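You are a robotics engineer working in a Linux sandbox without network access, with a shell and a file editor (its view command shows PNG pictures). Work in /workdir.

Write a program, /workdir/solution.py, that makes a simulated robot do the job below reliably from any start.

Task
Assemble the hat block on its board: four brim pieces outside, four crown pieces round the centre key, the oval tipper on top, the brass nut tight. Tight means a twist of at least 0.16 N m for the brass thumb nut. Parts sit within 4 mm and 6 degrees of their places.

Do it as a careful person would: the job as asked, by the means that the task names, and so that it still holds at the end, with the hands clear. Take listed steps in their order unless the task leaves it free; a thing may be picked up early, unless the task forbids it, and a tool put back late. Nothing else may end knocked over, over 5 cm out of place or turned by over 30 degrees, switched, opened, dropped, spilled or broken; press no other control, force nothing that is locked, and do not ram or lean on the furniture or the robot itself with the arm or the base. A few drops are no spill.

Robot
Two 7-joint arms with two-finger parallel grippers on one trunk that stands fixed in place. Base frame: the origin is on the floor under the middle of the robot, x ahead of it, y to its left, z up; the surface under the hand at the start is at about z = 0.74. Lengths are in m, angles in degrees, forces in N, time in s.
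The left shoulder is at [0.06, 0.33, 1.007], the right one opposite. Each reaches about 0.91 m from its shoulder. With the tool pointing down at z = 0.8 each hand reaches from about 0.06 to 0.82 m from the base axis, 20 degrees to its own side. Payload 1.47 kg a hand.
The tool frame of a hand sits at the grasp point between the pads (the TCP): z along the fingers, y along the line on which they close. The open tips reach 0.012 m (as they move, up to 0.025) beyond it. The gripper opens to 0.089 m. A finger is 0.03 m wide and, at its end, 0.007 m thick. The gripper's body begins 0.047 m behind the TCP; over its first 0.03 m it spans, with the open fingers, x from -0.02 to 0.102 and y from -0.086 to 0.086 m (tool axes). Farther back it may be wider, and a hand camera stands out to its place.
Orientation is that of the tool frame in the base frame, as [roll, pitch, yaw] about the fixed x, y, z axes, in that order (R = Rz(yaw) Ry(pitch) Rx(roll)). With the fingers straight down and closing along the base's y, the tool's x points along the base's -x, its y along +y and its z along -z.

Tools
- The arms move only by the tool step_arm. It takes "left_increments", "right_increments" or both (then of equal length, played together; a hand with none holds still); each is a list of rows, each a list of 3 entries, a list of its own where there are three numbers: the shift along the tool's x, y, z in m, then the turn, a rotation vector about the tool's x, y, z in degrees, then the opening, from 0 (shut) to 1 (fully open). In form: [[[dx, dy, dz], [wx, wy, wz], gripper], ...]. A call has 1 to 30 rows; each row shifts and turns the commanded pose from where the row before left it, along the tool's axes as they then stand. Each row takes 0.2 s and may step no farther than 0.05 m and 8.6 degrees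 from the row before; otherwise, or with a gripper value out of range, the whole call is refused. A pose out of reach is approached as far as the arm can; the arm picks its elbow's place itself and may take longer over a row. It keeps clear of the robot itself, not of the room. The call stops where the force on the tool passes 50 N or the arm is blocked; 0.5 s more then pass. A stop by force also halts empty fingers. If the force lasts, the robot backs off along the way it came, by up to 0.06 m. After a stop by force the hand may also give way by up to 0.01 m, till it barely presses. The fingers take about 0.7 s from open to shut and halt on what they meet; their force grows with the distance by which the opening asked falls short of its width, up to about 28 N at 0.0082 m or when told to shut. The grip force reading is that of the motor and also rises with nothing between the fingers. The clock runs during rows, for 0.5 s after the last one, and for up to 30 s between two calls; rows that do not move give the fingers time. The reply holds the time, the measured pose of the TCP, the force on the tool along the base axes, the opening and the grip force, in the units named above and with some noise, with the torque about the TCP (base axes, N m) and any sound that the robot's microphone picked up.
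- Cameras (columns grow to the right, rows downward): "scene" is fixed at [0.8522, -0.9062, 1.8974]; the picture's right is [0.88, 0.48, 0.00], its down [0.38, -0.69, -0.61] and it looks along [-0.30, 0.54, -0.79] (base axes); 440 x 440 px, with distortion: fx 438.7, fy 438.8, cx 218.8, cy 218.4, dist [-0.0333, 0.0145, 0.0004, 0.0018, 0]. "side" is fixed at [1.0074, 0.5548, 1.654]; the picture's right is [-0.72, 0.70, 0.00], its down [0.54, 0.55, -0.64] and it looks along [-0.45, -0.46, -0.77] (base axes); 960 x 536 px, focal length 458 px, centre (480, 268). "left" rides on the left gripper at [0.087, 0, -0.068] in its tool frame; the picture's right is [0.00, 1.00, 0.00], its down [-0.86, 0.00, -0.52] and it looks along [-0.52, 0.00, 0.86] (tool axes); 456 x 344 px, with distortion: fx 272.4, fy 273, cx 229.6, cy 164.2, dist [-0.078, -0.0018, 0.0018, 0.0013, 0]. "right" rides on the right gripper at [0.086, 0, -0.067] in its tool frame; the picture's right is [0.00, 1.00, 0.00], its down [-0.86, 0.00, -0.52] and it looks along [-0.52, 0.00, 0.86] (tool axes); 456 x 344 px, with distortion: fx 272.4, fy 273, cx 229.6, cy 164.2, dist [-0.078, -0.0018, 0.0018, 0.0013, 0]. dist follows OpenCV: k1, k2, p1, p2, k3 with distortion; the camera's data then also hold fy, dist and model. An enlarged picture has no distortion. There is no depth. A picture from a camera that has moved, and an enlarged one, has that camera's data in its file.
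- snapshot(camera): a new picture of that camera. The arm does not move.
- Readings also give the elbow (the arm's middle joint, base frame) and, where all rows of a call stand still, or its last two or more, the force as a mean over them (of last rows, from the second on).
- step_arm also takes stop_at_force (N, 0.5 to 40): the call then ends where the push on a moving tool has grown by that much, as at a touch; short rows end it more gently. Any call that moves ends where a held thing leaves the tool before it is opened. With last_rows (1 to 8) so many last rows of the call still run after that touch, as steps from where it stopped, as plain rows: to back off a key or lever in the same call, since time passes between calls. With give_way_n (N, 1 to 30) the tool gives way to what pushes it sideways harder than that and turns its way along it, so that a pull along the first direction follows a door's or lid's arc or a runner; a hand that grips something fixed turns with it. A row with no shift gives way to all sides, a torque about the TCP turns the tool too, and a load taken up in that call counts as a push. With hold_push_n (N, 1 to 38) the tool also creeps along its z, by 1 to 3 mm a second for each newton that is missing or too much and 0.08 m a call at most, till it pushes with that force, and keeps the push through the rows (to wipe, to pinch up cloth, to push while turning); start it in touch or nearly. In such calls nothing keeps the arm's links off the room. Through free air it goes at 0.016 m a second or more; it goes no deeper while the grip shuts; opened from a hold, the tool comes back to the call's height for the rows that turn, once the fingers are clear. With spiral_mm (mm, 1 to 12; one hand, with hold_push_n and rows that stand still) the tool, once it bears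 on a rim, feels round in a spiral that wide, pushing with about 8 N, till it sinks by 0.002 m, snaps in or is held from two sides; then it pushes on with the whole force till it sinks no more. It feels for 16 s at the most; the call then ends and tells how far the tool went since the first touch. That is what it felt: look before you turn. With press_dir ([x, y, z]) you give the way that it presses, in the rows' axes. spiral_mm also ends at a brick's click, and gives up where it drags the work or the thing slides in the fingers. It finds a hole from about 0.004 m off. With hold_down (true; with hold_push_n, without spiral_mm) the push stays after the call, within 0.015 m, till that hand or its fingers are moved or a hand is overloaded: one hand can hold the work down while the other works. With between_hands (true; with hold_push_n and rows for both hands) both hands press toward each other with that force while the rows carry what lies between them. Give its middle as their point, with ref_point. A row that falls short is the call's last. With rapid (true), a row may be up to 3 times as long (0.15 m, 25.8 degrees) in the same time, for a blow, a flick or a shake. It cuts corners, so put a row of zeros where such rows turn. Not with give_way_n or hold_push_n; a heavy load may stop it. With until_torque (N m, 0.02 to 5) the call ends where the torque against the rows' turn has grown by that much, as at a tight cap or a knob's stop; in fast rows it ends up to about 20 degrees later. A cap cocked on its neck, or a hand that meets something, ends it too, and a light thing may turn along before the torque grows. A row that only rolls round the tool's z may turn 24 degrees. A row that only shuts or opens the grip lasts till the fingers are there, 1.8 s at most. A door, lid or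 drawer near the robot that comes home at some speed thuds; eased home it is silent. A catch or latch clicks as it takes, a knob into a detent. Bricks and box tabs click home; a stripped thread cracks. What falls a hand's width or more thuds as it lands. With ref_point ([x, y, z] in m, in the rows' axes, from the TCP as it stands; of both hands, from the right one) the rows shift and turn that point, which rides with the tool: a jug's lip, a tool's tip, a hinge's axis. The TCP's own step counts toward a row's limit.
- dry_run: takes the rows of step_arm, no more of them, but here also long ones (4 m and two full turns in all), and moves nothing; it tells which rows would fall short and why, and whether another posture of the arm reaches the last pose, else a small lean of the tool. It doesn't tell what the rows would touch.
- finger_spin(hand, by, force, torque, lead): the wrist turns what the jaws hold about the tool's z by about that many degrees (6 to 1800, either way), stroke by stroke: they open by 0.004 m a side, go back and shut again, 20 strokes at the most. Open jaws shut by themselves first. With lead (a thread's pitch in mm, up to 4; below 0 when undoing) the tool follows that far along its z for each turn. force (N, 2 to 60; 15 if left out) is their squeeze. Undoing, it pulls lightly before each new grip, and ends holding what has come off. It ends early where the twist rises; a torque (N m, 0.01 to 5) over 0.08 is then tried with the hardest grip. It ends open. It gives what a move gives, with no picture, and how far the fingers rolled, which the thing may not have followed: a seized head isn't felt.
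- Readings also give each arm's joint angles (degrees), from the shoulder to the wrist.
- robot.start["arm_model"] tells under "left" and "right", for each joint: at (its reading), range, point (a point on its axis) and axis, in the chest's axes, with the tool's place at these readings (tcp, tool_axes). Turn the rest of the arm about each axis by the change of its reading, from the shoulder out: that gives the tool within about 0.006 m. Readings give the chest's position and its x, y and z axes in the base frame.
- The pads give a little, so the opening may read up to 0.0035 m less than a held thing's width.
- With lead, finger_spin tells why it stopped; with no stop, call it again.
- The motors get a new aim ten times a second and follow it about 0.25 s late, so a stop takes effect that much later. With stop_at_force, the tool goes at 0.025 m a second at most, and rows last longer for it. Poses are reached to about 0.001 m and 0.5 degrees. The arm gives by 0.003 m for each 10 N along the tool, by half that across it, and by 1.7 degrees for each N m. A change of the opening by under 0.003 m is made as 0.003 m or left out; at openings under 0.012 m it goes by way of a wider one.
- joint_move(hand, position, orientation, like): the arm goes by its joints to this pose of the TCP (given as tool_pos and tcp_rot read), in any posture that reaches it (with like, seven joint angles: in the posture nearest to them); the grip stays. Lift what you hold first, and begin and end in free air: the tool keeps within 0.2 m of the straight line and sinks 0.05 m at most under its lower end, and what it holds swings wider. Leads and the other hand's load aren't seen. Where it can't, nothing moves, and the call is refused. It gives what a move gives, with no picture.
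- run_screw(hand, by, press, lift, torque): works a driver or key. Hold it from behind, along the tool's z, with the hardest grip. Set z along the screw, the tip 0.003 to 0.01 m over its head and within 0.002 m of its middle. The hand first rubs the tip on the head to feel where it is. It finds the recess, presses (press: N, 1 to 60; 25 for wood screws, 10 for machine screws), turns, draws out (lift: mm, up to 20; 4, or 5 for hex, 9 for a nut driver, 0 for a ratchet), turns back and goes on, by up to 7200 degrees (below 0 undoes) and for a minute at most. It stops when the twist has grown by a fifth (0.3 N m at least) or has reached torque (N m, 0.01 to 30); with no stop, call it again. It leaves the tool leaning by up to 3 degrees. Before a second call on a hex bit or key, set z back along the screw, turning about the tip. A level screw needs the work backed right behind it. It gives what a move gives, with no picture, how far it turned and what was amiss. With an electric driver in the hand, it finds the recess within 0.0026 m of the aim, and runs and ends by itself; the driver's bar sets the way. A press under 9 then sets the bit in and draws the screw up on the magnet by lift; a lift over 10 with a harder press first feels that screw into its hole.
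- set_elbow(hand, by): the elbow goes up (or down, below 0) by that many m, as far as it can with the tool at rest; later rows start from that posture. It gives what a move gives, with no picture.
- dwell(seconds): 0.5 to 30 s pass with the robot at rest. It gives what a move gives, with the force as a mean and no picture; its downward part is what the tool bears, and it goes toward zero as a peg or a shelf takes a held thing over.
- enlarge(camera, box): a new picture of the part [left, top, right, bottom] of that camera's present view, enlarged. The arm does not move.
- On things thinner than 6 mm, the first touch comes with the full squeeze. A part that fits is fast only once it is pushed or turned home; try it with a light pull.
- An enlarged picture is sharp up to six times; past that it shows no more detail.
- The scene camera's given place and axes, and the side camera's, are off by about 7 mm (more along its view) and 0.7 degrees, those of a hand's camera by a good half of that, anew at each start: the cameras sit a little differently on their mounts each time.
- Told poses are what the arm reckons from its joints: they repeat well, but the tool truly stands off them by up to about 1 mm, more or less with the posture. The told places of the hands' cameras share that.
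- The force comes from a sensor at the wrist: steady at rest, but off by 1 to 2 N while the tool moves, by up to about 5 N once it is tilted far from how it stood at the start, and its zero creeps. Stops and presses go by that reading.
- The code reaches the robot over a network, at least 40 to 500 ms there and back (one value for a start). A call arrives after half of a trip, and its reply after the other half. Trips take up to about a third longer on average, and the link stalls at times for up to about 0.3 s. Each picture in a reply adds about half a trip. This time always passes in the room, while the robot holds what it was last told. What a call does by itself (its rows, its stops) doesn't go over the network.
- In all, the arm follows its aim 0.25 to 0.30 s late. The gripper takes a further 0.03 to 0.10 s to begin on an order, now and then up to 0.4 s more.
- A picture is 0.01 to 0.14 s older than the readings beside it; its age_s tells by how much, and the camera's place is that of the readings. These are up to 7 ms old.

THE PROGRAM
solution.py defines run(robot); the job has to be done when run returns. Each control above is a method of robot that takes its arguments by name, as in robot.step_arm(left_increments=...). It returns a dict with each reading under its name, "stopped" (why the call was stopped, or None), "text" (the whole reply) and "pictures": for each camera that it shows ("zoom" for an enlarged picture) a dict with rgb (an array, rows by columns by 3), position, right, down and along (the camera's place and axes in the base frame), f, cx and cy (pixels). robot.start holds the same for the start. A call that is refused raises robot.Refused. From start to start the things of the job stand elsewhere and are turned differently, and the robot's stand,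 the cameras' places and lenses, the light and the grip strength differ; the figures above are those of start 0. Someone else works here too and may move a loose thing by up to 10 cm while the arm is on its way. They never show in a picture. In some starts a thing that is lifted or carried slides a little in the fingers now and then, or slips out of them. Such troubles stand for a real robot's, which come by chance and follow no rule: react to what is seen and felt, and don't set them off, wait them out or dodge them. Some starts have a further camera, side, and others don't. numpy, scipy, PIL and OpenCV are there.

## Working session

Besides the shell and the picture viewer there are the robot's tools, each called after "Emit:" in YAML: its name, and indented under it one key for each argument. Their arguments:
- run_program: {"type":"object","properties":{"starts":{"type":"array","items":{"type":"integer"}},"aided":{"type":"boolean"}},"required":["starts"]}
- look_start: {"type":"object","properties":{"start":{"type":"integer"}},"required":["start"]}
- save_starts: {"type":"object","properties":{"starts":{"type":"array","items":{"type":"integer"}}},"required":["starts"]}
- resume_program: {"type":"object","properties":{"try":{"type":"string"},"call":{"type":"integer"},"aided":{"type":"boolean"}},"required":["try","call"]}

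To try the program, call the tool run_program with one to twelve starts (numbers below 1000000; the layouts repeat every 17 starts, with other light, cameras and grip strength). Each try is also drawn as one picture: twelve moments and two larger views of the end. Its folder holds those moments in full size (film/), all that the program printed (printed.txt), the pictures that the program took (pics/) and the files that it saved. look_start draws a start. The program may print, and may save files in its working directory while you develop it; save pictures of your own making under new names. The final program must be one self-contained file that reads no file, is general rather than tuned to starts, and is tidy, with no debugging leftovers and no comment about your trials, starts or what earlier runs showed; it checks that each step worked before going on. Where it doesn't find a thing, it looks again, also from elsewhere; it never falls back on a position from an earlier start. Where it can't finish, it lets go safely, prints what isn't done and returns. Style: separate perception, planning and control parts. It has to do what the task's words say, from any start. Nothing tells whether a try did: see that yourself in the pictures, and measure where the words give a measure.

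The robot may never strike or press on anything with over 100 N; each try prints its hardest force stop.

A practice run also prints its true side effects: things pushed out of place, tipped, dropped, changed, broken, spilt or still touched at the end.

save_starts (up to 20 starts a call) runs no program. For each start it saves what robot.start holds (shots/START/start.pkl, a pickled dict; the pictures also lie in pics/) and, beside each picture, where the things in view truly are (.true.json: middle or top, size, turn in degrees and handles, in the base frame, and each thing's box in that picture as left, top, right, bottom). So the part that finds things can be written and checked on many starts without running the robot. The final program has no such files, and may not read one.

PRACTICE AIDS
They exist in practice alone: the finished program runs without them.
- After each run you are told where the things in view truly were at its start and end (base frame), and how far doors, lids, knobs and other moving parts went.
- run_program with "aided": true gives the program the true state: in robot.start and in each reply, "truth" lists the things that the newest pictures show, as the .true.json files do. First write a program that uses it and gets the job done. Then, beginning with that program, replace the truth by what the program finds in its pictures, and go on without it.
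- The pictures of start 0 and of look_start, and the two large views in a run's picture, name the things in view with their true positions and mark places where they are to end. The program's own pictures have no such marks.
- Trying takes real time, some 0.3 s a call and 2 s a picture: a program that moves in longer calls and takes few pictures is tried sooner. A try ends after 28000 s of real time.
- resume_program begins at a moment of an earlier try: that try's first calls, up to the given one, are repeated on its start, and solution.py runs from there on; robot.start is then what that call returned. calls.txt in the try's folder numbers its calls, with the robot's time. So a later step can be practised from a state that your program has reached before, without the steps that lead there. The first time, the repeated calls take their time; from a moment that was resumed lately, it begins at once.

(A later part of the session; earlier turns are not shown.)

```bash
cd /workdir && cat src/3_planning.py
```

```text
# ======================================================================================
# Planning
# ======================================================================================

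SHOULDERS = {"left": np.array([0.06, 0.33, 1.007]), "right": np.array([0.06, -0.33, 1.007])}
SIDES = {"left": 1, "right": -1}
UPPER_ARM, FOREARM, WRIST_OFFSET, TOOL_LENGTH = 0.2977, 0.3512, 0.076, 0.247
ARM_FOLDED = 0.135
TWIST_LIMIT = 150 * DEG
STEEPEST = 53 * DEG
TRAVEL_Z = TABLE_Z + 0.18


def heading_of(hand, point):
    x, y = point[:2] - SHOULDERS[hand][:2]
    return np.arctan2(y, x)


def wrist_span(hand, pose):
    """The vector from the shoulder to the wrist, and how far the last joint is twisted."""
    axis = pose[:3, 2]
    flange = pose[:3, 3] - TOOL_LENGTH * axis - SHOULDERS[hand]
    out = flange - 0.15 * UP
    out = unit(out - (out @ axis) * axis)
    twist = np.arctan2(np.cross(pose[:3, 0], out) @ axis, out @ pose[:3, 0])
    return flange - WRIST_OFFSET * out, twist


def reach_to_spare(hand, pose):
    """How far a tool pose lies within the arm's reach; negative where it is out of it."""
    span, twist = wrist_span(hand, pose)
    if abs(twist) > TWIST_LIMIT:
        return -1.0
    length = np.linalg.norm(span)
    return min(UPPER_ARM + FOREARM - length, length - ARM_FOLDED, np.linalg.norm(span[:2]) - ARM_FOLDED + 0.025)


def pulled_in(hand, pose, spare=0.012):
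    """The pose, moved level towards or away from the shoulder as far as it takes to be in reach."""
    for _ in range(4):
        span = wrist_span(hand, pose)[0]
        longest = np.sqrt(max((UPPER_ARM + FOREARM - spare) ** 2 - span[2] ** 2, 0.04))
        shortest = np.sqrt(max((ARM_FOLDED + 0.005) ** 2 - span[2] ** 2, (ARM_FOLDED - 0.02) ** 2))
        length = np.linalg.norm(span[:2])
        pose = shifted(pose, unit(span * (1, 1, 0)) * (np.clip(length, shortest, longest) - length))
    return pose


def posture(hand, pose):
    """Rough joint angles, in degrees, that reach a tool pose with the elbow up."""
    span, twist = wrist_span(hand, pose)
    length = np.clip(np.linalg.norm(span), 0.14, UPPER_ARM + FOREARM - 0.001)
    elbow = np.arccos((UPPER_ARM ** 2 + FOREARM ** 2 - length ** 2) / (2 * UPPER_ARM * FOREARM))
    lift = np.arccos((UPPER_ARM ** 2 + length ** 2 - FOREARM ** 2) / (2 * UPPER_ARM * length))
    shoulder = np.arctan2(np.hypot(*span[:2]), span[2]) - lift - 10.2 * DEG
    bend = 202.9 * DEG - elbow
    lean = np.arctan2(pose[:2, 2] @ unit(span[:2]), -pose[2, 2])
    heading = np.arctan2(span[1], span[0])
    side = SIDES[hand]
    return np.array([-side * heading, shoulder, 0, bend, 0, np.pi - shoulder - bend - lean, side * twist]) / DEG


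def swing(hand, start, end, shares):
    """Poses on the way from start to end, round the shoulder and never through the last joint's stop."""
    def polar(pose):
        yaw, tilt = split_turn(pose)
        heading = heading_of(hand, pose[:3, 3])
        radius = np.linalg.norm(pose[:2, 3] - SHOULDERS[hand][:2])
        return np.r_[radius, heading, pose[2, 3], wrap(yaw - heading), tilt]

    first, last = polar(start), polar(end)
    poses = []
    for radius, heading, z, twist, *tilt in first + np.outer(shares, last - first):
        x, y = SHOULDERS[hand][:2] + radius * np.array([np.cos(heading), np.sin(heading)])
        poses.append(tool_pose((x, y, z), heading + twist) @ make_pose(turn=tilt))
    return poses


def rise(hand, pose, load=None):
    """The corners of the way up to where the gripper, and a load given in its frame, pass over everything.

    It leads straight up as far as the arm reaches, and from there at a slant.
    """
    points = gripper_solid(0).vertices if load is None else np.r_[gripper_solid(0).vertices, load.corners]
    height = TRAVEL_Z - apply(pose, points)[:, 2].min()
    if height < 2 * MM:
        return []
    top = pulled_in(hand, shifted(pose, height * UP), 0.005 + 0.05 * height)
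    if np.linalg.norm((top - pose)[:2, 3]) < MM:
        return [top]
    steps = (shifted(pose, step * UP) for step in np.arange(5 * MM, height, 5 * MM))
    return [[pose, *itertools.takewhile(lambda step: reach_to_spare(hand, step) > 6 * MM, steps)][-1], top]


def along(corners, stride):
    """Poses at short intervals on the straight ways between poses that are turned alike."""
    yield corners[0]
    for start, end in zip(corners, corners[1:]):
        count = int(pose_gap(start, end)[0] / stride) + 1
        yield from (start + (end - start) * step / count for step in range(1, count + 1))


def parking(hand):
    return tool_pose((0.27, 0.58 * SIDES[hand], 1.1), 50 * DEG * SIDES[hand])


def viewpoint(hand, target, distance, twist, pitch=CAMERA_LEAN):
    """A tool pose from which the hand's camera looks at a point; at full pitch it looks straight down."""
    pose = tool_pose((0, 0, 0), heading_of(hand, np.asarray(target)) + twist, pitch)
    sight = apply(pose, CAMERA_SIGHT)
    return pulled_in(hand, shifted(pose, target - distance * sight - apply(pose, CAMERA_IN_TOOL)), 0.03)


def survey_views(hand, round_number=0):
    """Viewpoints that cover a hand's half of the table; each round has other ones."""
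    side = SIDES[hand]
    stations = ((0.34, 0.47, 0.48, 65, 31), (0.62, 0.50, 0.48, -30, 31), (0.70, 0.25, 0.46, 25, 31),
                (0.48, 0.33, 0.38, 0, 31), (0.40, 0.10, 0.46, -70, 31), (0.44, 0.22, 0.42, -135, 5),
                (0.50, 0.28, 0.42, 125, 5))
    jitter = np.random.default_rng(round_number).uniform(-1, 1, (len(stations), 3)) * (round_number > 0)
    return [viewpoint(hand, (x + 0.08 * dx, side * (y + 0.1 * dy), TABLE_Z), distance,
                      side * np.clip(twist + 30 * turn, -135, 135) * DEG, pitch * DEG)
            for (x, y, distance, twist, pitch), (dx, dy, turn) in zip(stations, jitter)]


def views_around(hand, point, laden):
    """Viewpoints round a point of the table; with a level tool for a hand that holds something."""
    stations = ((-50, 0), (0, 0), (50, 0)) if laden else ((-115, -3), (-35, -3), (0, 31), (45, -3), (115, -3))
    return [viewpoint(hand, (point[0], point[1], TABLE_Z + 0.02), 0.42, twist * DEG, pitch * DEG)
            for twist, pitch in stations]


def overview(hand, scene):
    """A viewpoint over the board that shows all of it."""
    target = scene.board.pose[:3, 3] + 0.025 * UP
    views = [viewpoint(hand, target, 0.36, twist * DEG, pitch * DEG) for pitch in (31, 22, 12) for twist in (0, 90, -90)]
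    misses = [np.linalg.norm(np.cross(apply(inverse(view), target) - CAMERA_IN_TOOL, CAMERA_SIGHT)) for view in views]
    return views[np.argmin(np.maximum(misses, 0.02))]


def nearest_hand(point):
    return min(HANDS, key=lambda hand: np.linalg.norm(point[:2] - SHOULDERS[hand][:2]))


class Grip:
    """A way to hold a part: the tool's pose and the pinched faces' normal in the part's frame, and the width there."""

    def __init__(self, pose, width, cost=0.0, normal=None):
        self.pose, self.width, self.cost = pose, width, cost
        self.normal = pose[:3, 1] if normal is None else np.array(normal)

    def way_out(self, thing):
        """The shift, upwards along the pinched faces, that takes the fingertips clear of the part."""
        normal = thing.pose[:3, :3] @ self.normal
        way = unit(UP - normal[2] * normal)
        tips = apply(thing.pose @ self.pose, gripper_solid(self.width).tips)
        return way * np.clip((thing.corners @ way).max() - (tips @ way).min() + 4 * MM, 0.04, 0.07)


def grip_sites(shape):
    """Where an upright part can be pinched: middle, closing direction, width, heights of tips and wall, cost."""
    if shape in (LONG_BRIM, SHORT_BRIM):
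        a, b = (BRIM_INNER + BRIM_WIDTH / 2 - 0.5) * MM
        for off in (0, 8, -8, 16, -16, 22, -22):
            t = (off + (90 if shape is LONG_BRIM else 0)) * DEG
            middle = np.array([a * np.cos(t), b * np.sin(t)]) - shape.seat[:2]
            yield middle, np.arctan2(a * np.sin(t), b * np.cos(t)), 51 * MM, 9.7 * MM, 20 * MM, abs(off) / 16
    elif shape is SHORT_CROWN:
        yield (-4 * MM, 0), np.pi / 2, 54.7 * MM, 60 * MM, 95 * MM, 0
    elif shape is LONG_CROWN:
        for x in (0, 8.3, -8.3):
            yield (x * MM, 2.9 * MM), np.pi / 2, 52.8 * MM, 45.5 * MM, 100 * MM, abs(x) / 40
    elif shape is KEY:
        yield (0, 0), np.pi / 2, 21.6 * MM, 102.8 * MM, 117 * MM, 0
        yield (0, 0), 0, 29.6 * MM, 102.8 * MM, 117 * MM, 0.2
    elif shape is TIPPER:
        for x in (0, 20, -20):
            yield (x * MM, 0), np.pi / 2, 52 * MM, 3 * MM, 13 * MM, abs(x) / 12
    else:
        for closing in np.arange(0, np.pi, np.pi / 8):
            yield (0, 0), closing, 38.2 * MM, 4 * MM, 17.5 * MM, 0


def pinch(middle, closing, width, tips, wall, pitch, roll=0.0):
    """The tool pose whose pads reach down to the given height and bear on the wall about its middle."""
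    pose = tool_pose((0, 0, 0), closing - np.pi / 2, pitch, roll)
    x, z = np.meshgrid(np.linspace(-PAD_HALF_WIDTH, PAD_HALF_WIDTH, 31), tip_reach(width) - np.arange(38) * MM)
    pad = apply(pose, np.c_[x.ravel(), np.zeros(x.size), z.ravel()])
    lift = tips + abs(np.sin(roll)) * (width / 2 + 8 * MM) - pad[:, 2].min()
    bearing = pad[pad[:, 2] <= pad[:, 2].min() + wall - tips].mean(axis=0)
    return shifted(pose, (middle[0] - bearing[0], middle[1] - bearing[1], lift))


def palm_clear(shape, pose, margin):
    skin = gripper_solid(0.05).skin
    return shape.distance(apply(pose, skin[skin[:, 2] < -0.045][::3])).min() > margin


@lru_cache(maxsize=None)
def grips_for(shape, fetching):
    """Grips on a part from its top. For fetching it, the tool may also lean sideways."""
    grips = []
    for middle, closing, width, tips, wall, cost in grip_sites(shape):
        pitches = (0,) if shape is NUT and not fetching else (0, 8, -8, 15, -15, 22, 30, 38)
        rolls = (0, 7, -7, 13, -13) if fetching and wall > 15 * MM else (0,)
        for flip, pitch, roll in itertools.product((0, np.pi), pitches, rolls):
            low = min(tips, 4 * MM) if roll and tips < 0.02 else tips
            pose = pinch(middle, closing + flip, width, low, wall, pitch * DEG, roll * DEG)
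            if palm_clear(shape, pose, 2 * MM):
                grips.append(Grip(pose, width, cost + abs(pitch) / 20 + (pitch / 30) ** 2 + abs(roll) / 3,
                                  (np.cos(closing), np.sin(closing), 0)))
    return grips


def grips_all_round(shape):
    """Grips on a tall part from all sides."""
    lines = {KEY: [((0, 0, z), closing, width) for z in (50, 30, 70) for closing, width in ((0, 60), (90, 54))],
             SHORT_CROWN: [((0, 0, 45), 90, 54.7), ((0, 0, 25), 90, 54.7), ((1.7, 0, 35), 0, 66.3)],
             LONG_CROWN: [((x, 2.9, 40), 90, 52.8) for x in (0, 14, -14)]}
    for (middle, closing, width), flip, pitch in itertools.product(lines[shape], (0, 180), range(0, 360, 15)):
        for back in (0, 10, 20, 28):
            pose = tool_pose(np.array(middle) * MM, (closing + flip - 90) * DEG, pitch * DEG) @ make_pose(-back * MM * UP)
            if palm_clear(shape, pose, 8 * MM):
                yield Grip(pose, width * MM, back / 15 + abs(middle[2] - 45) / 25)


def grips_for_turning(shape):
    """Steep grips that allow a quarter turn from upside down onto the edge, or from the edge onto the underside."""
    width, back, count = {TIPPER: (52 * MM, 13 * MM, 2), NUT: (38.2 * MM, 5.5 * MM, 4)}.get(shape, (0, 0, 0))
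    upside_down = make_pose(shape.high[2] * UP, (np.pi, 0, 0))
    for yaw in np.linspace(0, 2 * np.pi, count, endpoint=False):
        for frame, pitch in ((upside_down, 52 * DEG), (np.eye(4), -38 * DEG)):
            middle = -np.sign(pitch) * back * np.array([np.cos(yaw), np.sin(yaw)])
            yield Grip(frame @ pinch(middle, yaw + np.pi / 2, width, 3 * MM, 19 * MM, pitch), width, 3)


@lru_cache(maxsize=None)
def grips_when_fallen(shape):
    return [*grips_for(shape, True), *(grips_all_round if shape in TALL else grips_for_turning)(shape)]


def clear_of(obstacles, points, margin):
    return points[:, 2].min() > TABLE_Z + 1.5 * MM and all(thing.distance(points) >= margin for thing in obstacles)


def nearby(obstacles, pose):
    return [thing for thing in obstacles if np.linalg.norm((thing.middle - pose[:3, 3])[:2]) < thing.shape.radius + 0.25]


def passable(hand, tool, gap, obstacles, load, margin, way_out):
    """Whether the gripper can stand at a pose and leave it, at first by this shift, with its load if it has one."""
    corners = [tool, shifted(tool, way_out)]
    if min(reach_to_spare(hand, pose) for pose in corners) < 6 * MM:
        return False
    near, corners = nearby(obstacles, tool), corners + rise(hand, corners[1], load)
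    if not all(clear_of(near, apply(pose, gripper_solid(gap).skin), margin) for pose in along(corners, 0.02)):
        return False
    slant = corners[-2:] if load and len(corners) == 4 else []
    return not slant or all(thing.distance(apply(pose, load.skin)) > 2.5 * MM or pose_gap(pose, slant[0])[0] < 4 * MM
                            for pose in along(slant, 5 * MM) for thing in near)


def opening_for(hand, thing, grip, obstacles, cramped):
    """The opening with which the fingers can come down on a part, or None if there is no way."""
    tool, load = thing.pose @ grip.pose, Thing(thing.shape, inverse(grip.pose))
    others = [other for other in obstacles if other is not thing]
    for spare, margin in ((11, 3), (6, 3), (4, 2), (2.5, 0.7))[:4 if cramped else 2]:
        gap = min(grip.width + 2 * spare * MM, FULL_GAP)
        if passable(hand, tool, gap, others, load, margin * MM, grip.way_out(thing)):
            return gap
    return None


def hover_height(shape):
    """How far above its seat a part is clear of all that it has to fit into."""
    return {KEY: SPINDLE_TOP - FLOOR + 6, TIPPER: 40, NUT: 22}.get(shape, 29) * MM


def way_in(shape, seat):
    """Poses that lead a part from its hovering place into its seat.

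    Pieces that go between two others come down further out and close in from the side, which eases
    those into place. The long crown pieces lean outwards on their outer foot so that the gripper's body
    passes the spindle.
    """
    hover = hover_height(shape) / MM
    way = {LONG_CROWN: ((2.8, hover), (2.8, 11), (-0.3, 10), (0, 9), (0, 0)),
           SHORT_BRIM: ((8, hover), (8, 11), (-0.3, 10), (0, 9), (0, 0)),
           NUT: ((0, hover), (0, 15), (0, THREAD_START)),
           SHORT_CROWN: ((-0.4, hover), (-0.4, 12), (-0.4, 0)),
           KEY: ((0, hover), (0, hover - 14), (0, 106), (0, 92), (0, 50), (0, 8), (0, 0))
           }.get(shape, ((0, hover), (0, 11), (0, 0)))
    lean = turned(np.eye(4), (-3 * DEG * (shape is LONG_CROWN), 0, 0), (0, shape.high[1], 0))
    outward = unit(shape.seat * (1, 1, 0))
    return [seat @ make_pose((out * outward + height * UP) * MM) @ lean for out, height in way]


RELEASE_SPARE = 2.5 * MM


def can_seat(hand, shape, grip, seat, scene, margin=0.7 * MM):
    """Whether a part that is held with this grip can be put on that seat; the nut also has to be spun there."""
< truncated lines 305-321 >
...ake a part with a hand and bring it to a goal: its seat, or a place on the table."""

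    def __init__(self, hand, thing, grip, opening, goal, seating):
        self.hand, self.thing, self.grip, self.opening = hand, thing, grip, opening
        self.goal, self.seating = goal, seating
        self.means = hand, grip


def takes(thing, fetching, failures):
    """Each hand and grip that reach a part, with a cost that grows with their past failures."""
    grips = grips_when_fallen(thing.shape) if fetching and not thing.standing else grips_for(thing.shape, fetching)
    for hand, grip in itertools.product(HANDS, grips):
        tool = thing.pose @ grip.pose
        in_view = tool[2, :3] @ CAMERA_SIGHT < -0.45
        if failures[hand, grip] < 3 and in_view and slant_of(tool) < STEEPEST and reach_to_spare(hand, tool) > 0:
            cost = grip.cost + strain(hand, tool) + 0.3 * (hand != nearest_hand(thing.middle))
            yield cost + max(0, failures[hand, grip] - 1) + slant_of(tool) / (25 * DEG) * (not thing.standing), hand, grip


def plan_seating(scene, things, failures, cramped=False):
    """The best way to bring one of these parts straight to a seat, or None."""
    options = [(cost + strain(hand, seat @ grip.pose), hand, thing, grip, seat)
               for thing in things for seat in scene.free_seats(thing.shape)
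               for cost, hand, grip in takes(thing, False, failures) if reach_to_spare(hand, seat @ grip.pose) > 0]
    for _, hand, thing, grip, seat in sorted(options, key=lambda option: option[0]):
        if can_seat(hand, thing.shape, grip, seat, scene.without(thing)):
            opening = opening_for(hand, thing, grip, scene.things, cramped)
            if opening:
                return Move(hand, thing, grip, opening, seat, True)
    return None


def within_haunts(scene, points, margin):
    """Which points lie by this margin inside the area where things have stood, and so surely on the table."""
    area = ConvexHull(np.concatenate(scene.haunts)).equations
    return (points[:, :2] @ area[:, :2].T + area[:, 2]).max(axis=1) < -margin


def free_places(scene, size, near):
    """Points of the table with this much room round them, the nearest first."""
    spots = np.mgrid[0.25:0.8:0.03, -0.6:0.6:0.03].reshape(2, -1).T
    spots = spots[within_haunts(scene, spots, 0.6 * size)]
    for thing in scene.things:
        outline = ConvexHull(thing.corners[:, :2]).equations
        spots = spots[(spots @ outline[:, :2].T + outline[:, 2]).max(axis=1) > size + 0.015]
    return spots[np.argsort(np.linalg.norm(spots - near[:2], axis=1))]


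def resting(shape, pose):
    """The pose moved so that the shape rests on the level of the table with its middle over the origin."""
    thing = Thing(shape, pose)
    return shifted(pose, -np.r_[thing.middle[:2], thing.raised])


def on_end(thing):
    return thing.shape is TIPPER and abs(thing.pose[2, 0]) > 0.9


def swivel(tool, thing):
    """Tool poses that lead a thing from its end down onto its underside, and the thing's pose after them.

    It turns between the pads, while the tool straightens up and bears on it so that its foot does not slip.
    """
    pads = apply(tool, (tip_reach(0.052) - 6 * MM) * UP)
    foot = np.r_[thing.pose[:2, 3], TABLE_Z]
    over = unit(np.cross(thing.pose[:3, 2], UP))
    straight = unit(np.cross(UP, tool[:3, 2])) * slant_of(tool)
    poses = [shifted(tool, -depth * MM * UP) for depth in (2, 4)]
    for share in np.linspace(0, 1, 21):
        point = turned(make_pose(pads - 6 * MM * UP), share * 84 * DEG * over, foot)[:3, 3]
        poses.append(shifted(turned(tool, share * straight, pads), point - pads))
    flat = turned(thing.pose, np.pi / 2 * over, foot)
    return poses, flat_pose(*flat[:2, 3], TABLE_Z, yaw_of(flat))


def places_to_put(scene, hand, grip, stance):
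    """Poses on the table, well within the hand's reach, at which it can put down a thing in its stance."""
    rest = Thing(stance.shape, resting(stance.shape, stance.pose))
    load, gap, tool = Thing(stance.shape, inverse(grip.pose)), grip.width + 0.014, rest.pose @ grip.pose
    if slant_of(tool) > STEEPEST or not clear_of((), apply(tool, gripper_solid(gap).skin), 0):
        return
    tools = [tool, swivel(tool, rest)[0][-1]] if on_end(rest) else [tool]
    size = 2 * rest.shape.radius if on_end(rest) else np.linalg.norm(rest.corners[:, :2], axis=1).max()
    for spot in free_places(scene, size, (scene.board.middle + SHOULDERS[hand]) / 2)[:120:3]:
        for twist in (0, 45, -45, 90, -90, 130, -130):
            place = flat_pose(*spot, 0, heading_of(hand, spot) + twist * DEG - split_turn(tool)[0])
            if all(passable(hand, place @ pose, gap, scene.things, load, 3 * MM, 0.03 * UP) for pose in tools):
                yield place @ rest.pose


def stances(thing):
    """The ways in which a part could be put down, the best first: upright, on the nearest side, or as it is.

    A tipper or nut that is upside down is turned over by way of its edge.
    """
    lean, flat = lean_of(thing.pose), thing.shape in TURNABLE
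    if flat and (lean > 135 * DEG or on_end(thing)):
        poses = [make_pose(turn=np.pi / 2 * np.array(axis)) for axis in ((0, 1, 0), (0, -1, 0), (1, 0, 0), (-1, 0, 0))]
    else:
        poses = [np.eye(4)] if flat or lean < 20 * DEG else [np.eye(4), squared(thing.pose), thing.pose]
    return [Thing(thing.shape, pose) for pose in poses]


def can_go_on(scene, thing):
    """Whether there is a next step towards its seat for a part that has been put down."""
    if thing.standing:
        return plan_seating(scene, [thing], Counter())
    if thing.shape is NUT:
        return plan_shift(scene, thing, Counter(), False)
    return thing.shape not in TALL or lean_of(thing.pose) > 120 * DEG or plan_tipping(scene, thing, Counter(), False)


def handy_place(scene, hand, grip, stance, wanted=()):
    """A place for a part in the hand from which it can be dealt with, or else a wanted one can; or None."""
    for place in itertools.islice(places_to_put(scene, hand, grip, stance), 60):
        thing = Thing(stance.shape, place)
        after = scene.supposing(thing)
        if (any(itertools.islice(direct_moves(after, wanted, Counter(), True), 1 + len(wanted))) if wanted
                else can_go_on(after, thing)):
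            return place
    return None


def plan_shift(scene, thing, failures, cramped, wanted=()):
    """A way to move a part to a handy place on the table, or None."""
    ranked = sorted(takes(thing, True, failures), key=lambda option: option[0])
    for stance in stances(thing):
        fitting = ((hand, grip) for _, hand, grip in ranked if slant_of(stance.pose @ grip.pose) < STEEPEST)
        options = ((hand, grip, opening_for(hand, thing, grip, scene.things, cramped)) for hand, grip in fitting)
        for hand, grip, opening in itertools.islice((option for option in options if option[2]), 4):
            place = handy_place(scene.without(thing), hand, grip, stance, wanted)
            if place is not None:
                return Move(hand, thing, grip, opening, place, False)
    return None


class Stroke:
    """A plan to move a part that cannot be gripped by bearing on it with the fingertips.

    Each leg is a push to be kept up, in newtons, and the tool's poses; the first is where the tips touch the part.
    """

    GAP = 0.02

    def __init__(self, hand, thing, legs, kind):
        self.hand, self.thing, self.legs = hand, thing, legs
        self.means = hand, kind


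def plan_stroke(scene, thing, touch, way, lean, legs, kind, failures, margin):
    """The best way for the fingertips to stay on a part while they lead it along, or None.

    The tool leans the way it goes. Touch is the stretch of the part that the tips bear on, from their
    trailing edge forwards. Each leg is a push and the poses that the part goes through.
    """
    gripper, options = gripper_solid(Stroke.GAP), []
    others = nearby([other for other in scene.things if other is not thing], thing.pose)
    stages = [Thing(thing.shape, pose) for _, poses in legs for pose in poses]
    across = np.cross(UP, way)
    for hand, flip, slant in itertools.product(HANDS, (1, -1), (0, 10, 20, -10)):
        outward = unit((thing.middle - SHOULDERS[hand]) * (1, 1, 0))
        tilt = make_pose(turn=np.cross(UP, lean * way - slant * DEG * (outward - bool(lean) * (outward @ way) * way)))
        tool = tilt @ tool_pose((0, 0, 0), np.arctan2(*(flip * way)[1::-1]))
        stretch = np.array([point + side * across for point in touch for side in (-0.014, 0.014)])
        spots = apply(inverse(stages[0].pose), stretch)
        tips = apply(tilt, stretch - touch[0] - PAD_HALF_WIDTH * way - tip_reach(Stroke.GAP) * UP)
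        tool_legs = [(push, [shifted(tool, max(apply(pose, spots) - tips, key=UP.dot)) for pose in poses])
                     for push, poses in legs]
        cost = abs(slant) / 8 + 0.3 * (flip < 0) + strain(hand, tool_legs[0][1][0]) + failures[hand, kind]
        if sum(failures[either, kind] for either in HANDS) < 2:
            options.append((cost, hand, tool_legs))
    body = gripper.skin[gripper.skin[:, 2] < -0.04]
    for _, hand, tool_legs in sorted(options, key=lambda option: option[0]):
        path = [pose for _, poses in tool_legs for pose in poses]
        if (all(passable(hand, pose, Stroke.GAP, others, None, margin, 0.03 * UP) for pose in (path[0], path[-1]))
                and all(clear_of(others, apply(pose, gripper.skin), margin) and stage.distance(apply(pose, body)) > MM
                        for pose, stage in zip(path[::2], stages[::2]))):
            return Stroke(hand, thing, tool_legs, kind)
    return None


def laid_flat(thing):
    """The part as it would rest on the table on the side that is nearest to facing down."""
    return Thing(thing.shape, shifted(resting(thing.shape, squared(thing.pose)), thing.middle * (1, 1, 0)))


def plan_tipping(scene, thing, failures, cramped):
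    """A way to stand a fallen part up: bear on the upper rim of its underside and draw that over the lower rim.

    The fingertips aim below the rim, so that the arm's give makes them press: hard at first, for the
    friction, and lightly once the part is well up and its lower rim slides in under it.
    """
    flat = laid_flat(thing)
    distance, angle = thing.offset_from(flat.pose)
    if thing.shape is NUT or abs(lean_of(flat.pose) - np.pi / 2) > DEG or distance > 7 * MM or angle > 25 * DEG:
        return None
    way, underside = -flat.pose[:3, 2], flat.skin[thing.shape.skin[:, 2] < 0.1 * MM]
    rim, pivot = (underside[abs(underside[:, 2] - end) < 1.5 * MM].mean(axis=0)
                  for end in (underside[:, 2].max(), underside[:, 2].min()))

    def tipped(degrees, depth, slide):
        return shifted(turned(flat.pose, np.cross(UP, way) * degrees * DEG, pivot), -(depth * UP + slide * way) * MM)

    others = nearby([other for other in scene.things if other is not thing], thing.pose)
    sweeps = [Thing(thing.shape, tipped(degrees, -3, degrees / 10)).skin for degrees in (35, 60, 90)]
    if not (clear_of(others, np.concatenate(sweeps), 0 if cramped else 4 * MM)
            and within_haunts(scene, sweeps[-1], -0.02).all()):
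        return None
    over = [tipped(*stage) for stage in zip((0, 0, 0, 5, 10, 16, 22, 30, 38, 49, 60, 76, 80),
                                            (0, 7, 14, 14, 14, 13, 12, 8, 5, 3, 2, 1, 9),
                                            (0, 0, 0, 0, 0, 0, 0, 0, 1, 2, 4, 6, 6))]
    away = [tipped(80, 4, -1), tipped(80, 0, -9)]
    return plan_stroke(scene, thing, (rim - 10 * MM * way, rim), way, 5 * DEG, [(0, over), (0, away)], "tipping",
                       failures, 0 if cramped else 3 * MM)


def plan_dragging(scene, thing, failures):
    """A way to drag a fallen part off what it lies on, or to where there is room to stand it up."""
    top = thing.skin[np.linalg.norm((thing.skin - thing.middle)[:, :2], axis=1) < 0.015]
    summit = np.r_[thing.middle[:2], top[:, 2].max()]
    rest = scene.without(thing)
    others = nearby(rest.things, thing.pose)
    for length, heading in itertools.product((0.04, 0.07, 0.1, 0.14, 0.18, 0.23), np.arange(0, 360, 30) * DEG):
        way = np.array([np.cos(heading), np.sin(heading), 0])
        after = Thing(thing.shape, shifted(laid_flat(thing).pose, length * way))
        room = [min((other.distance(thing.skin + way * step) for other in others), default=1)
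                for step in np.arange(0, length, 0.01)]
        if (min(room) > min(room[0], 3 * MM) - 3 * MM and clear_of(rest.things, after.skin + 3 * MM * UP, 8 * MM)
                and within_haunts(scene, after.corners, -0.01).all()
                and (after.standing or plan_tipping(rest.supposing(after), after, Counter(), False))):
            poses = [shifted(thing.pose, way * step) for step in np.arange(0, length + 5 * MM, 4 * MM)]
            legs = [(15, poses[start:start + 25]) for start in range(0, len(poses), 25)]
            touch = summit + np.outer((-1, 1), PAD_HALF_WIDTH * way)
            stroke = plan_stroke(scene, thing, touch, way, 0, legs, "dragging", failures, 2 * MM)
            if stroke:
                return stroke
    return None


def direct_moves(scene, things, failures, cramped):
    """Moves that seat one of these parts or bring it nearer to that, the best first; None stands for each that fails."""
    due = [thing for thing in things if len(scene.mounted) >= PARTS.index(thing.shape)]
    yield plan_seating(scene, due, failures, cramped)
    for thing in things:
        yield plan_tipping(scene, thing, failures, cramped)
    for thing in things:
        yield plan_shift(scene, thing, failures, cramped)
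        yield None if thing.standing else plan_dragging(scene, thing, failures)


def possible_moves(scene, shape, failures):
    """Moves towards mounting a part of this shape, the most direct first; None stands for each that fails.

    A loose part that lies on the board is dealt with first. Last comes clearing other parts out of the way.
    """
    strays = [thing for thing in scene.loose if not thing.standing and scene.board.distance(thing.skin) < 0.025]
    things = strays or [thing for thing in scene.loose if thing.shape is shape]
    for cramped in (False, True):
        yield from direct_moves(scene, things, failures, cramped)
    for other in scene.loose:
        if other not in things and any(direct_moves(scene.without(other), things, failures, False)):
            yield plan_shift(scene, other, failures, True, wanted=things)
    latest = sorted(scene.mounted, key=lambda thing: -PARTS.index(thing.shape))[:3]
    if latest and latest[0].shape is not NUT:
        too_early = PARTS.index(latest[0].shape) > PARTS.index(shape)
        if too_early or strays and any(direct_moves(scene.without(*latest), strays, failures, True)):
            yield plan_shift(scene, latest[0], failures, True)
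```

```bash
cd /workdir && sed -n 300,325p src/3_planning.py; cat src/4_control.py
```

```text
RELEASE_SPARE = 2.5 * MM


def can_seat(hand, shape, grip, seat, scene, margin=0.7 * MM):
    """Whether a part that is held with this grip can be put on that seat; the nut also has to be spun there."""
    load = Thing(shape, inverse(grip.pose))
    tool = way_in(shape, seat)[-1] @ grip.pose
    if shape is NUT and (abs(wrist_span(hand, tool)[1]) > 60 * DEG or np.linalg.norm(load.middle[:2]) > 3 * MM
                         or slant_of(grip.pose) > 4 * DEG):
        return False
    return passable(hand, tool, grip.width + 2 * RELEASE_SPARE, scene.things, load, margin, hover_height(shape) * UP)


def strain(hand, pose):
    """A cost for working near the end of the arm's reach or of its last joint's range, or across the chest."""
    twist, inward = abs(wrist_span(hand, pose)[1]), -SIDES[hand] * heading_of(hand, pose[:3, 3])
    return (max(0, 1 - reach_to_spare(hand, pose) / 0.03) + 0.3 * (twist / TWIST_LIMIT) ** 4
            + max(0, inward - 58 * DEG) / (4 * DEG))


class Move:
    """A plan to take a part with a hand and bring it to a goal: its seat, or a place on the table."""

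    def __init__(self, hand, thing, grip, opening, goal, seating):
        self.hand, self.thing, self.grip, self.opening = hand, thing, grip, opening
        self.goal, self.seating = goal, seating


# ======================================================================================
# Control
# ======================================================================================

TIGHTENING_TORQUE = 0.25
NUT_GAP = 0.06


class Arm:
    """One arm with its gripper and its camera."""

    def __init__(self, rig, hand):
        self.rig, self.robot, self.hand = rig, rig.robot, hand
        self.camera = Camera()
        self.opening = min(1.0, self.gap / FULL_GAP)
        self.load = None
        self.aim = self.pose

    @property
    def pose(self):
        turn = Rotation.from_euler("xyz", self.rig.readings[self.hand + "_tcp_rot"], degrees=True)
        return make_pose(self.rig.readings[self.hand + "_tool_pos"], turn.as_rotvec())

    @property
    def gap(self):
        return self.rig.readings[self.hand + "_finger_gap"]

    def downward(self):
        return (-UP @ self.aim[:3, :3]).tolist()

    def held(self):
        """The load as a thing in the base frame, in a list; an empty list without one."""
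        return [Thing(self.load.shape, self.pose @ self.load.pose)] if self.load else []

    def call(self, tool, **arguments):
        """Calls one of the robot's tools that move. Returns why it stopped, or None."""
        try:
            reply = getattr(self.robot, tool)(**arguments)
        except self.robot.Refused as refusal:
            raise Trouble(f"the robot refused a move ({refusal})") from None
        self.rig.readings.update(reply)
        self.aim = self.pose
        stopped = reply["stopped"]
        if self.load and self.gap > 0.012 and "left the tool" in (stopped or ""):
            self.step([self.aim] * 3)
        if self.load and self.gap < 0.012:
            self.load = None
            raise Trouble("the part left the fingers")
        return stopped

    def step(self, poses, **options):
        """Steps through poses. The arm's aim is kept track of, as it is steadier than the pose reached."""
        steps = [inverse(first) @ second for first, second in zip([self.aim, *poses], poses)]
        rows = [[step[:3, 3].tolist(), (turn_between(np.eye(4), step) / DEG).tolist(), self.opening] for step in steps]
        trust = min(1.0, 0.4 + pose_gap(self.aim, poses[-1])[0] / 0.05)
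        stopped = self.call("step_arm", **{self.hand + "_increments": rows}, **options)
        distance, angle = pose_gap(self.pose, poses[-1])
        if not stopped and distance < 3 * MM and angle < 0.8 * DEG:
            self.aim = trued(shifted(poses[-1], trust * (self.pose - poses[-1])[:3, 3]))
        return stopped

    def _rows_needed(self, target, stride, turn):
        path = swing(self.hand, self.aim, target, np.linspace(0, 1, 9))
        distance, angle = np.sum([pose_gap(first, second) for first, second in zip(path, path[1:])], axis=0)
        return max(1, int(np.ceil(max(distance / stride, angle / turn))))

    def glide(self, target):
        """Moves through free air, starting and ending gently."""
        stride, turn = (0.02, 5 * DEG) if self.load else (0.03, 5.3 * DEG)
        legs = (self._rows_needed(target, stride, turn) + 27) // 28
        for end in swing(self.hand, self.aim, target, np.arange(1, legs + 1) / legs):
            shares = np.linspace(0, 1, min(self._rows_needed(end, stride, turn) + 1, 30) + 1)[1:]
            stopped = self.step(swing(self.hand, self.aim, end, shares ** 2 * (3 - 2 * shares)))
            if stopped:
                raise Trouble(f"a move was stopped ({stopped})")
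        if pose_gap(self.pose, target)[0] > 0.012:
            raise Trouble("the hand fell short of its aim")

    def feel(self, target, stride=4 * MM, force=5.0):
        """Moves slowly until it gets there or touches something. Returns whether it touched."""
        legs = (self._rows_needed(target, stride, 2 * DEG) + 28) // 29
        for end in swing(self.hand, self.aim, target, np.arange(1, legs + 1) / legs):
            count = min(self._rows_needed(end, stride, 2 * DEG), 30)
            stopped = self.step(swing(self.hand, self.aim, end, np.arange(1, count + 1) / count), stop_at_force=force)
            if stopped and "force" not in stopped:
                raise Trouble(f"a move was stopped ({stopped})")
            if stopped:
                return True
        return False

    def creep(self, target):
        """Moves slowly through a space that ought to be free."""
        if self.feel(target):
            raise Touch("the hand touched something on its way")
        if pose_gap(self.pose, target)[0] > 6 * MM:
            raise Trouble("the hand fell short of its aim")

    def wiggle(self):
        """Bears down lightly, feels round in a small spiral and straightens up. Returns whether the load sank."""
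        before = self.pose
        self.step([self.aim], hold_push_n=7, spiral_mm=3, press_dir=self.downward())
        self.aim = self.pose
        self.feel(turned(self.aim, turn_between(self.aim, before), self.held()[0].pose[:3, 3]))
        return self.pose[2, 3] < before[2, 3] - 2.5 * MM

    def spin(self, degrees):
        """Turns the nut between the jaws along its thread and opens them. Returns whether it has become tight."""
        self.load = None
        stopped = self.call("finger_spin", hand=self.hand, by=degrees, force=15, torque=TIGHTENING_TORQUE,
                            lead=float(np.copysign(THREAD_LEAD, degrees)))
        self.set_gap(NUT_GAP)
        return "torque" in (stopped or "")

    def square_up(self, target):
        """Turns the tool as exactly as it goes; a small error is shaken off by turning away and back."""
        for _ in range(4):
            miss = turn_between(self.pose, target)
            if np.linalg.norm(miss) < 0.22 * DEG:
                return
            away = turned(target, -unit(miss) * 0.8 * DEG, target[:3, 3])
            self.step([away, away, target], stop_at_force=5)

    def toward(self, goal):
        """The tool's aim, shifted without turning so that the middle of the load's underside is at a goal's."""
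        lever = self.pose[:3, :3] @ self.load.pose[:3, 3]
        return shifted(self.aim, goal[:3, 3] - lever - self.aim[:3, 3])

    def jump(self, target):
        """Goes by the joints from one high pose to another, which also puts the elbow back up."""
        turn = Rotation.from_matrix(target[:3, :3]).as_euler("xyz", degrees=True)
        stopped = self.call("joint_move", hand=self.hand, position=target[:3, 3].tolist(), orientation=turn.tolist(),
                            like=posture(self.hand, target).tolist())
        if stopped:
            raise Trouble(f"a move was stopped ({stopped})")

    def ascend(self):
        """Rises to where the hand and its load pass over everything."""
        for pose in rise(self.hand, self.pose, self.load):
            self.glide(pose)

    def travel(self, target):
        """Goes over everything to a high pose, or to the high pose above a low one. An empty hand opens."""
        self.rig.make_room(self)
        self.ascend()
        above = ([target] + rise(self.hand, target, self.load))[-1]
        if self.load:
            self.glide(above)
            return
        self.opening = 1.0
        try:
            self.glide(pulled_in(self.hand, shifted(self.pose, max(0, 1.0 - self.pose[2, 3]) * UP)))
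            self.jump(pulled_in(self.hand, shifted(above, max(0, 1.0 - above[2, 3]) * UP), 0.02))
        except Trouble:
            self.glide(above)

    def descend(self, target):
        """Comes down from above to a pose near other things."""
        path = rise(self.hand, target, self.load)[::-1]
        for pose in path[:1]:
            self.glide(pose)
        for pose in [*path[1:], target]:
            self.creep(pose)

    def stroke(self, legs):
        """Touches down at the first pose and follows the legs, each with its downward push."""
        start = legs[0][1][0]
        self.descend(shifted(start, 0.012 * UP))
        if not self.feel(shifted(start, -0.012 * UP), 1.5 * MM, 3):
            raise Trouble("the fingertips did not find the part")
        for push, poses in legs:
            sunk = (self.aim - start)[2, 3] * UP
            options = {"hold_push_n": push, "press_dir": self.downward()} if push else {}
            stopped = self.step([shifted(pose, sunk) for pose in poses], **options)
            if stopped:
                raise Trouble(f"a stroke was stopped ({stopped})")
            start = poses[-1]

    def set_gap(self, gap):
        self.opening = float(np.clip(gap / FULL_GAP, 0, 1))
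        self.step([self.aim])

    def let_go(self, spare):
        self.load = None
        self.set_gap(self.gap + 2 * spare + 1.5 * MM)

    def look(self, detail=None, tiles=1, past_load=False):
        """A view from the hand's camera and, for points of detail, enlarged ones of them."""
        screens = [apply(self.pose, cloud) for cloud in gripper_solid(self.gap).in_view]
        screens += [apply(held.pose, cloud) for held in self.held() if past_load for cloud in held.shape.corners]
        whole = View(self.camera, self.robot.snapshot(camera=self.hand)["pictures"][self.hand], screens)
        boxes = [] if detail is None else whole.boxes_round(detail, tiles)
        pictures = [self.robot.enlarge(camera=self.hand, box=box)["pictures"]["zoom"] for box in boxes]
        return [whole] + [View(self.camera, picture, screens) for picture in pictures]


class Rig:
    """The robot: its latest readings and its two arms, of which one works at a time."""

    def __init__(self, robot):
        self.robot, self.readings = robot, dict(robot.start)
        self.arms = {hand: Arm(self, hand) for hand in HANDS}

    def make_room(self, arm):
        for other in self.arms.values():
            if other is not arm:
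                self.park(other)

    def park(self, arm):
        if pose_gap(arm.pose, parking(arm.hand))[0] > 0.03:
            arm.ascend()
            try:
                arm.jump(parking(arm.hand))
            except Trouble:
                arm.glide(parking(arm.hand))

    def tour(self, hand, viewpoints):
        """Pictures from as many of the viewpoints as the hand can get to."""
        arm, views = self.arms[hand], []
        for pose in viewpoints:
            try:
                arm.travel(pose)
            except Trouble as trouble:
                print(f"A viewpoint was left out: {trouble}.")
            views += arm.look(past_load=True)
        return views
```

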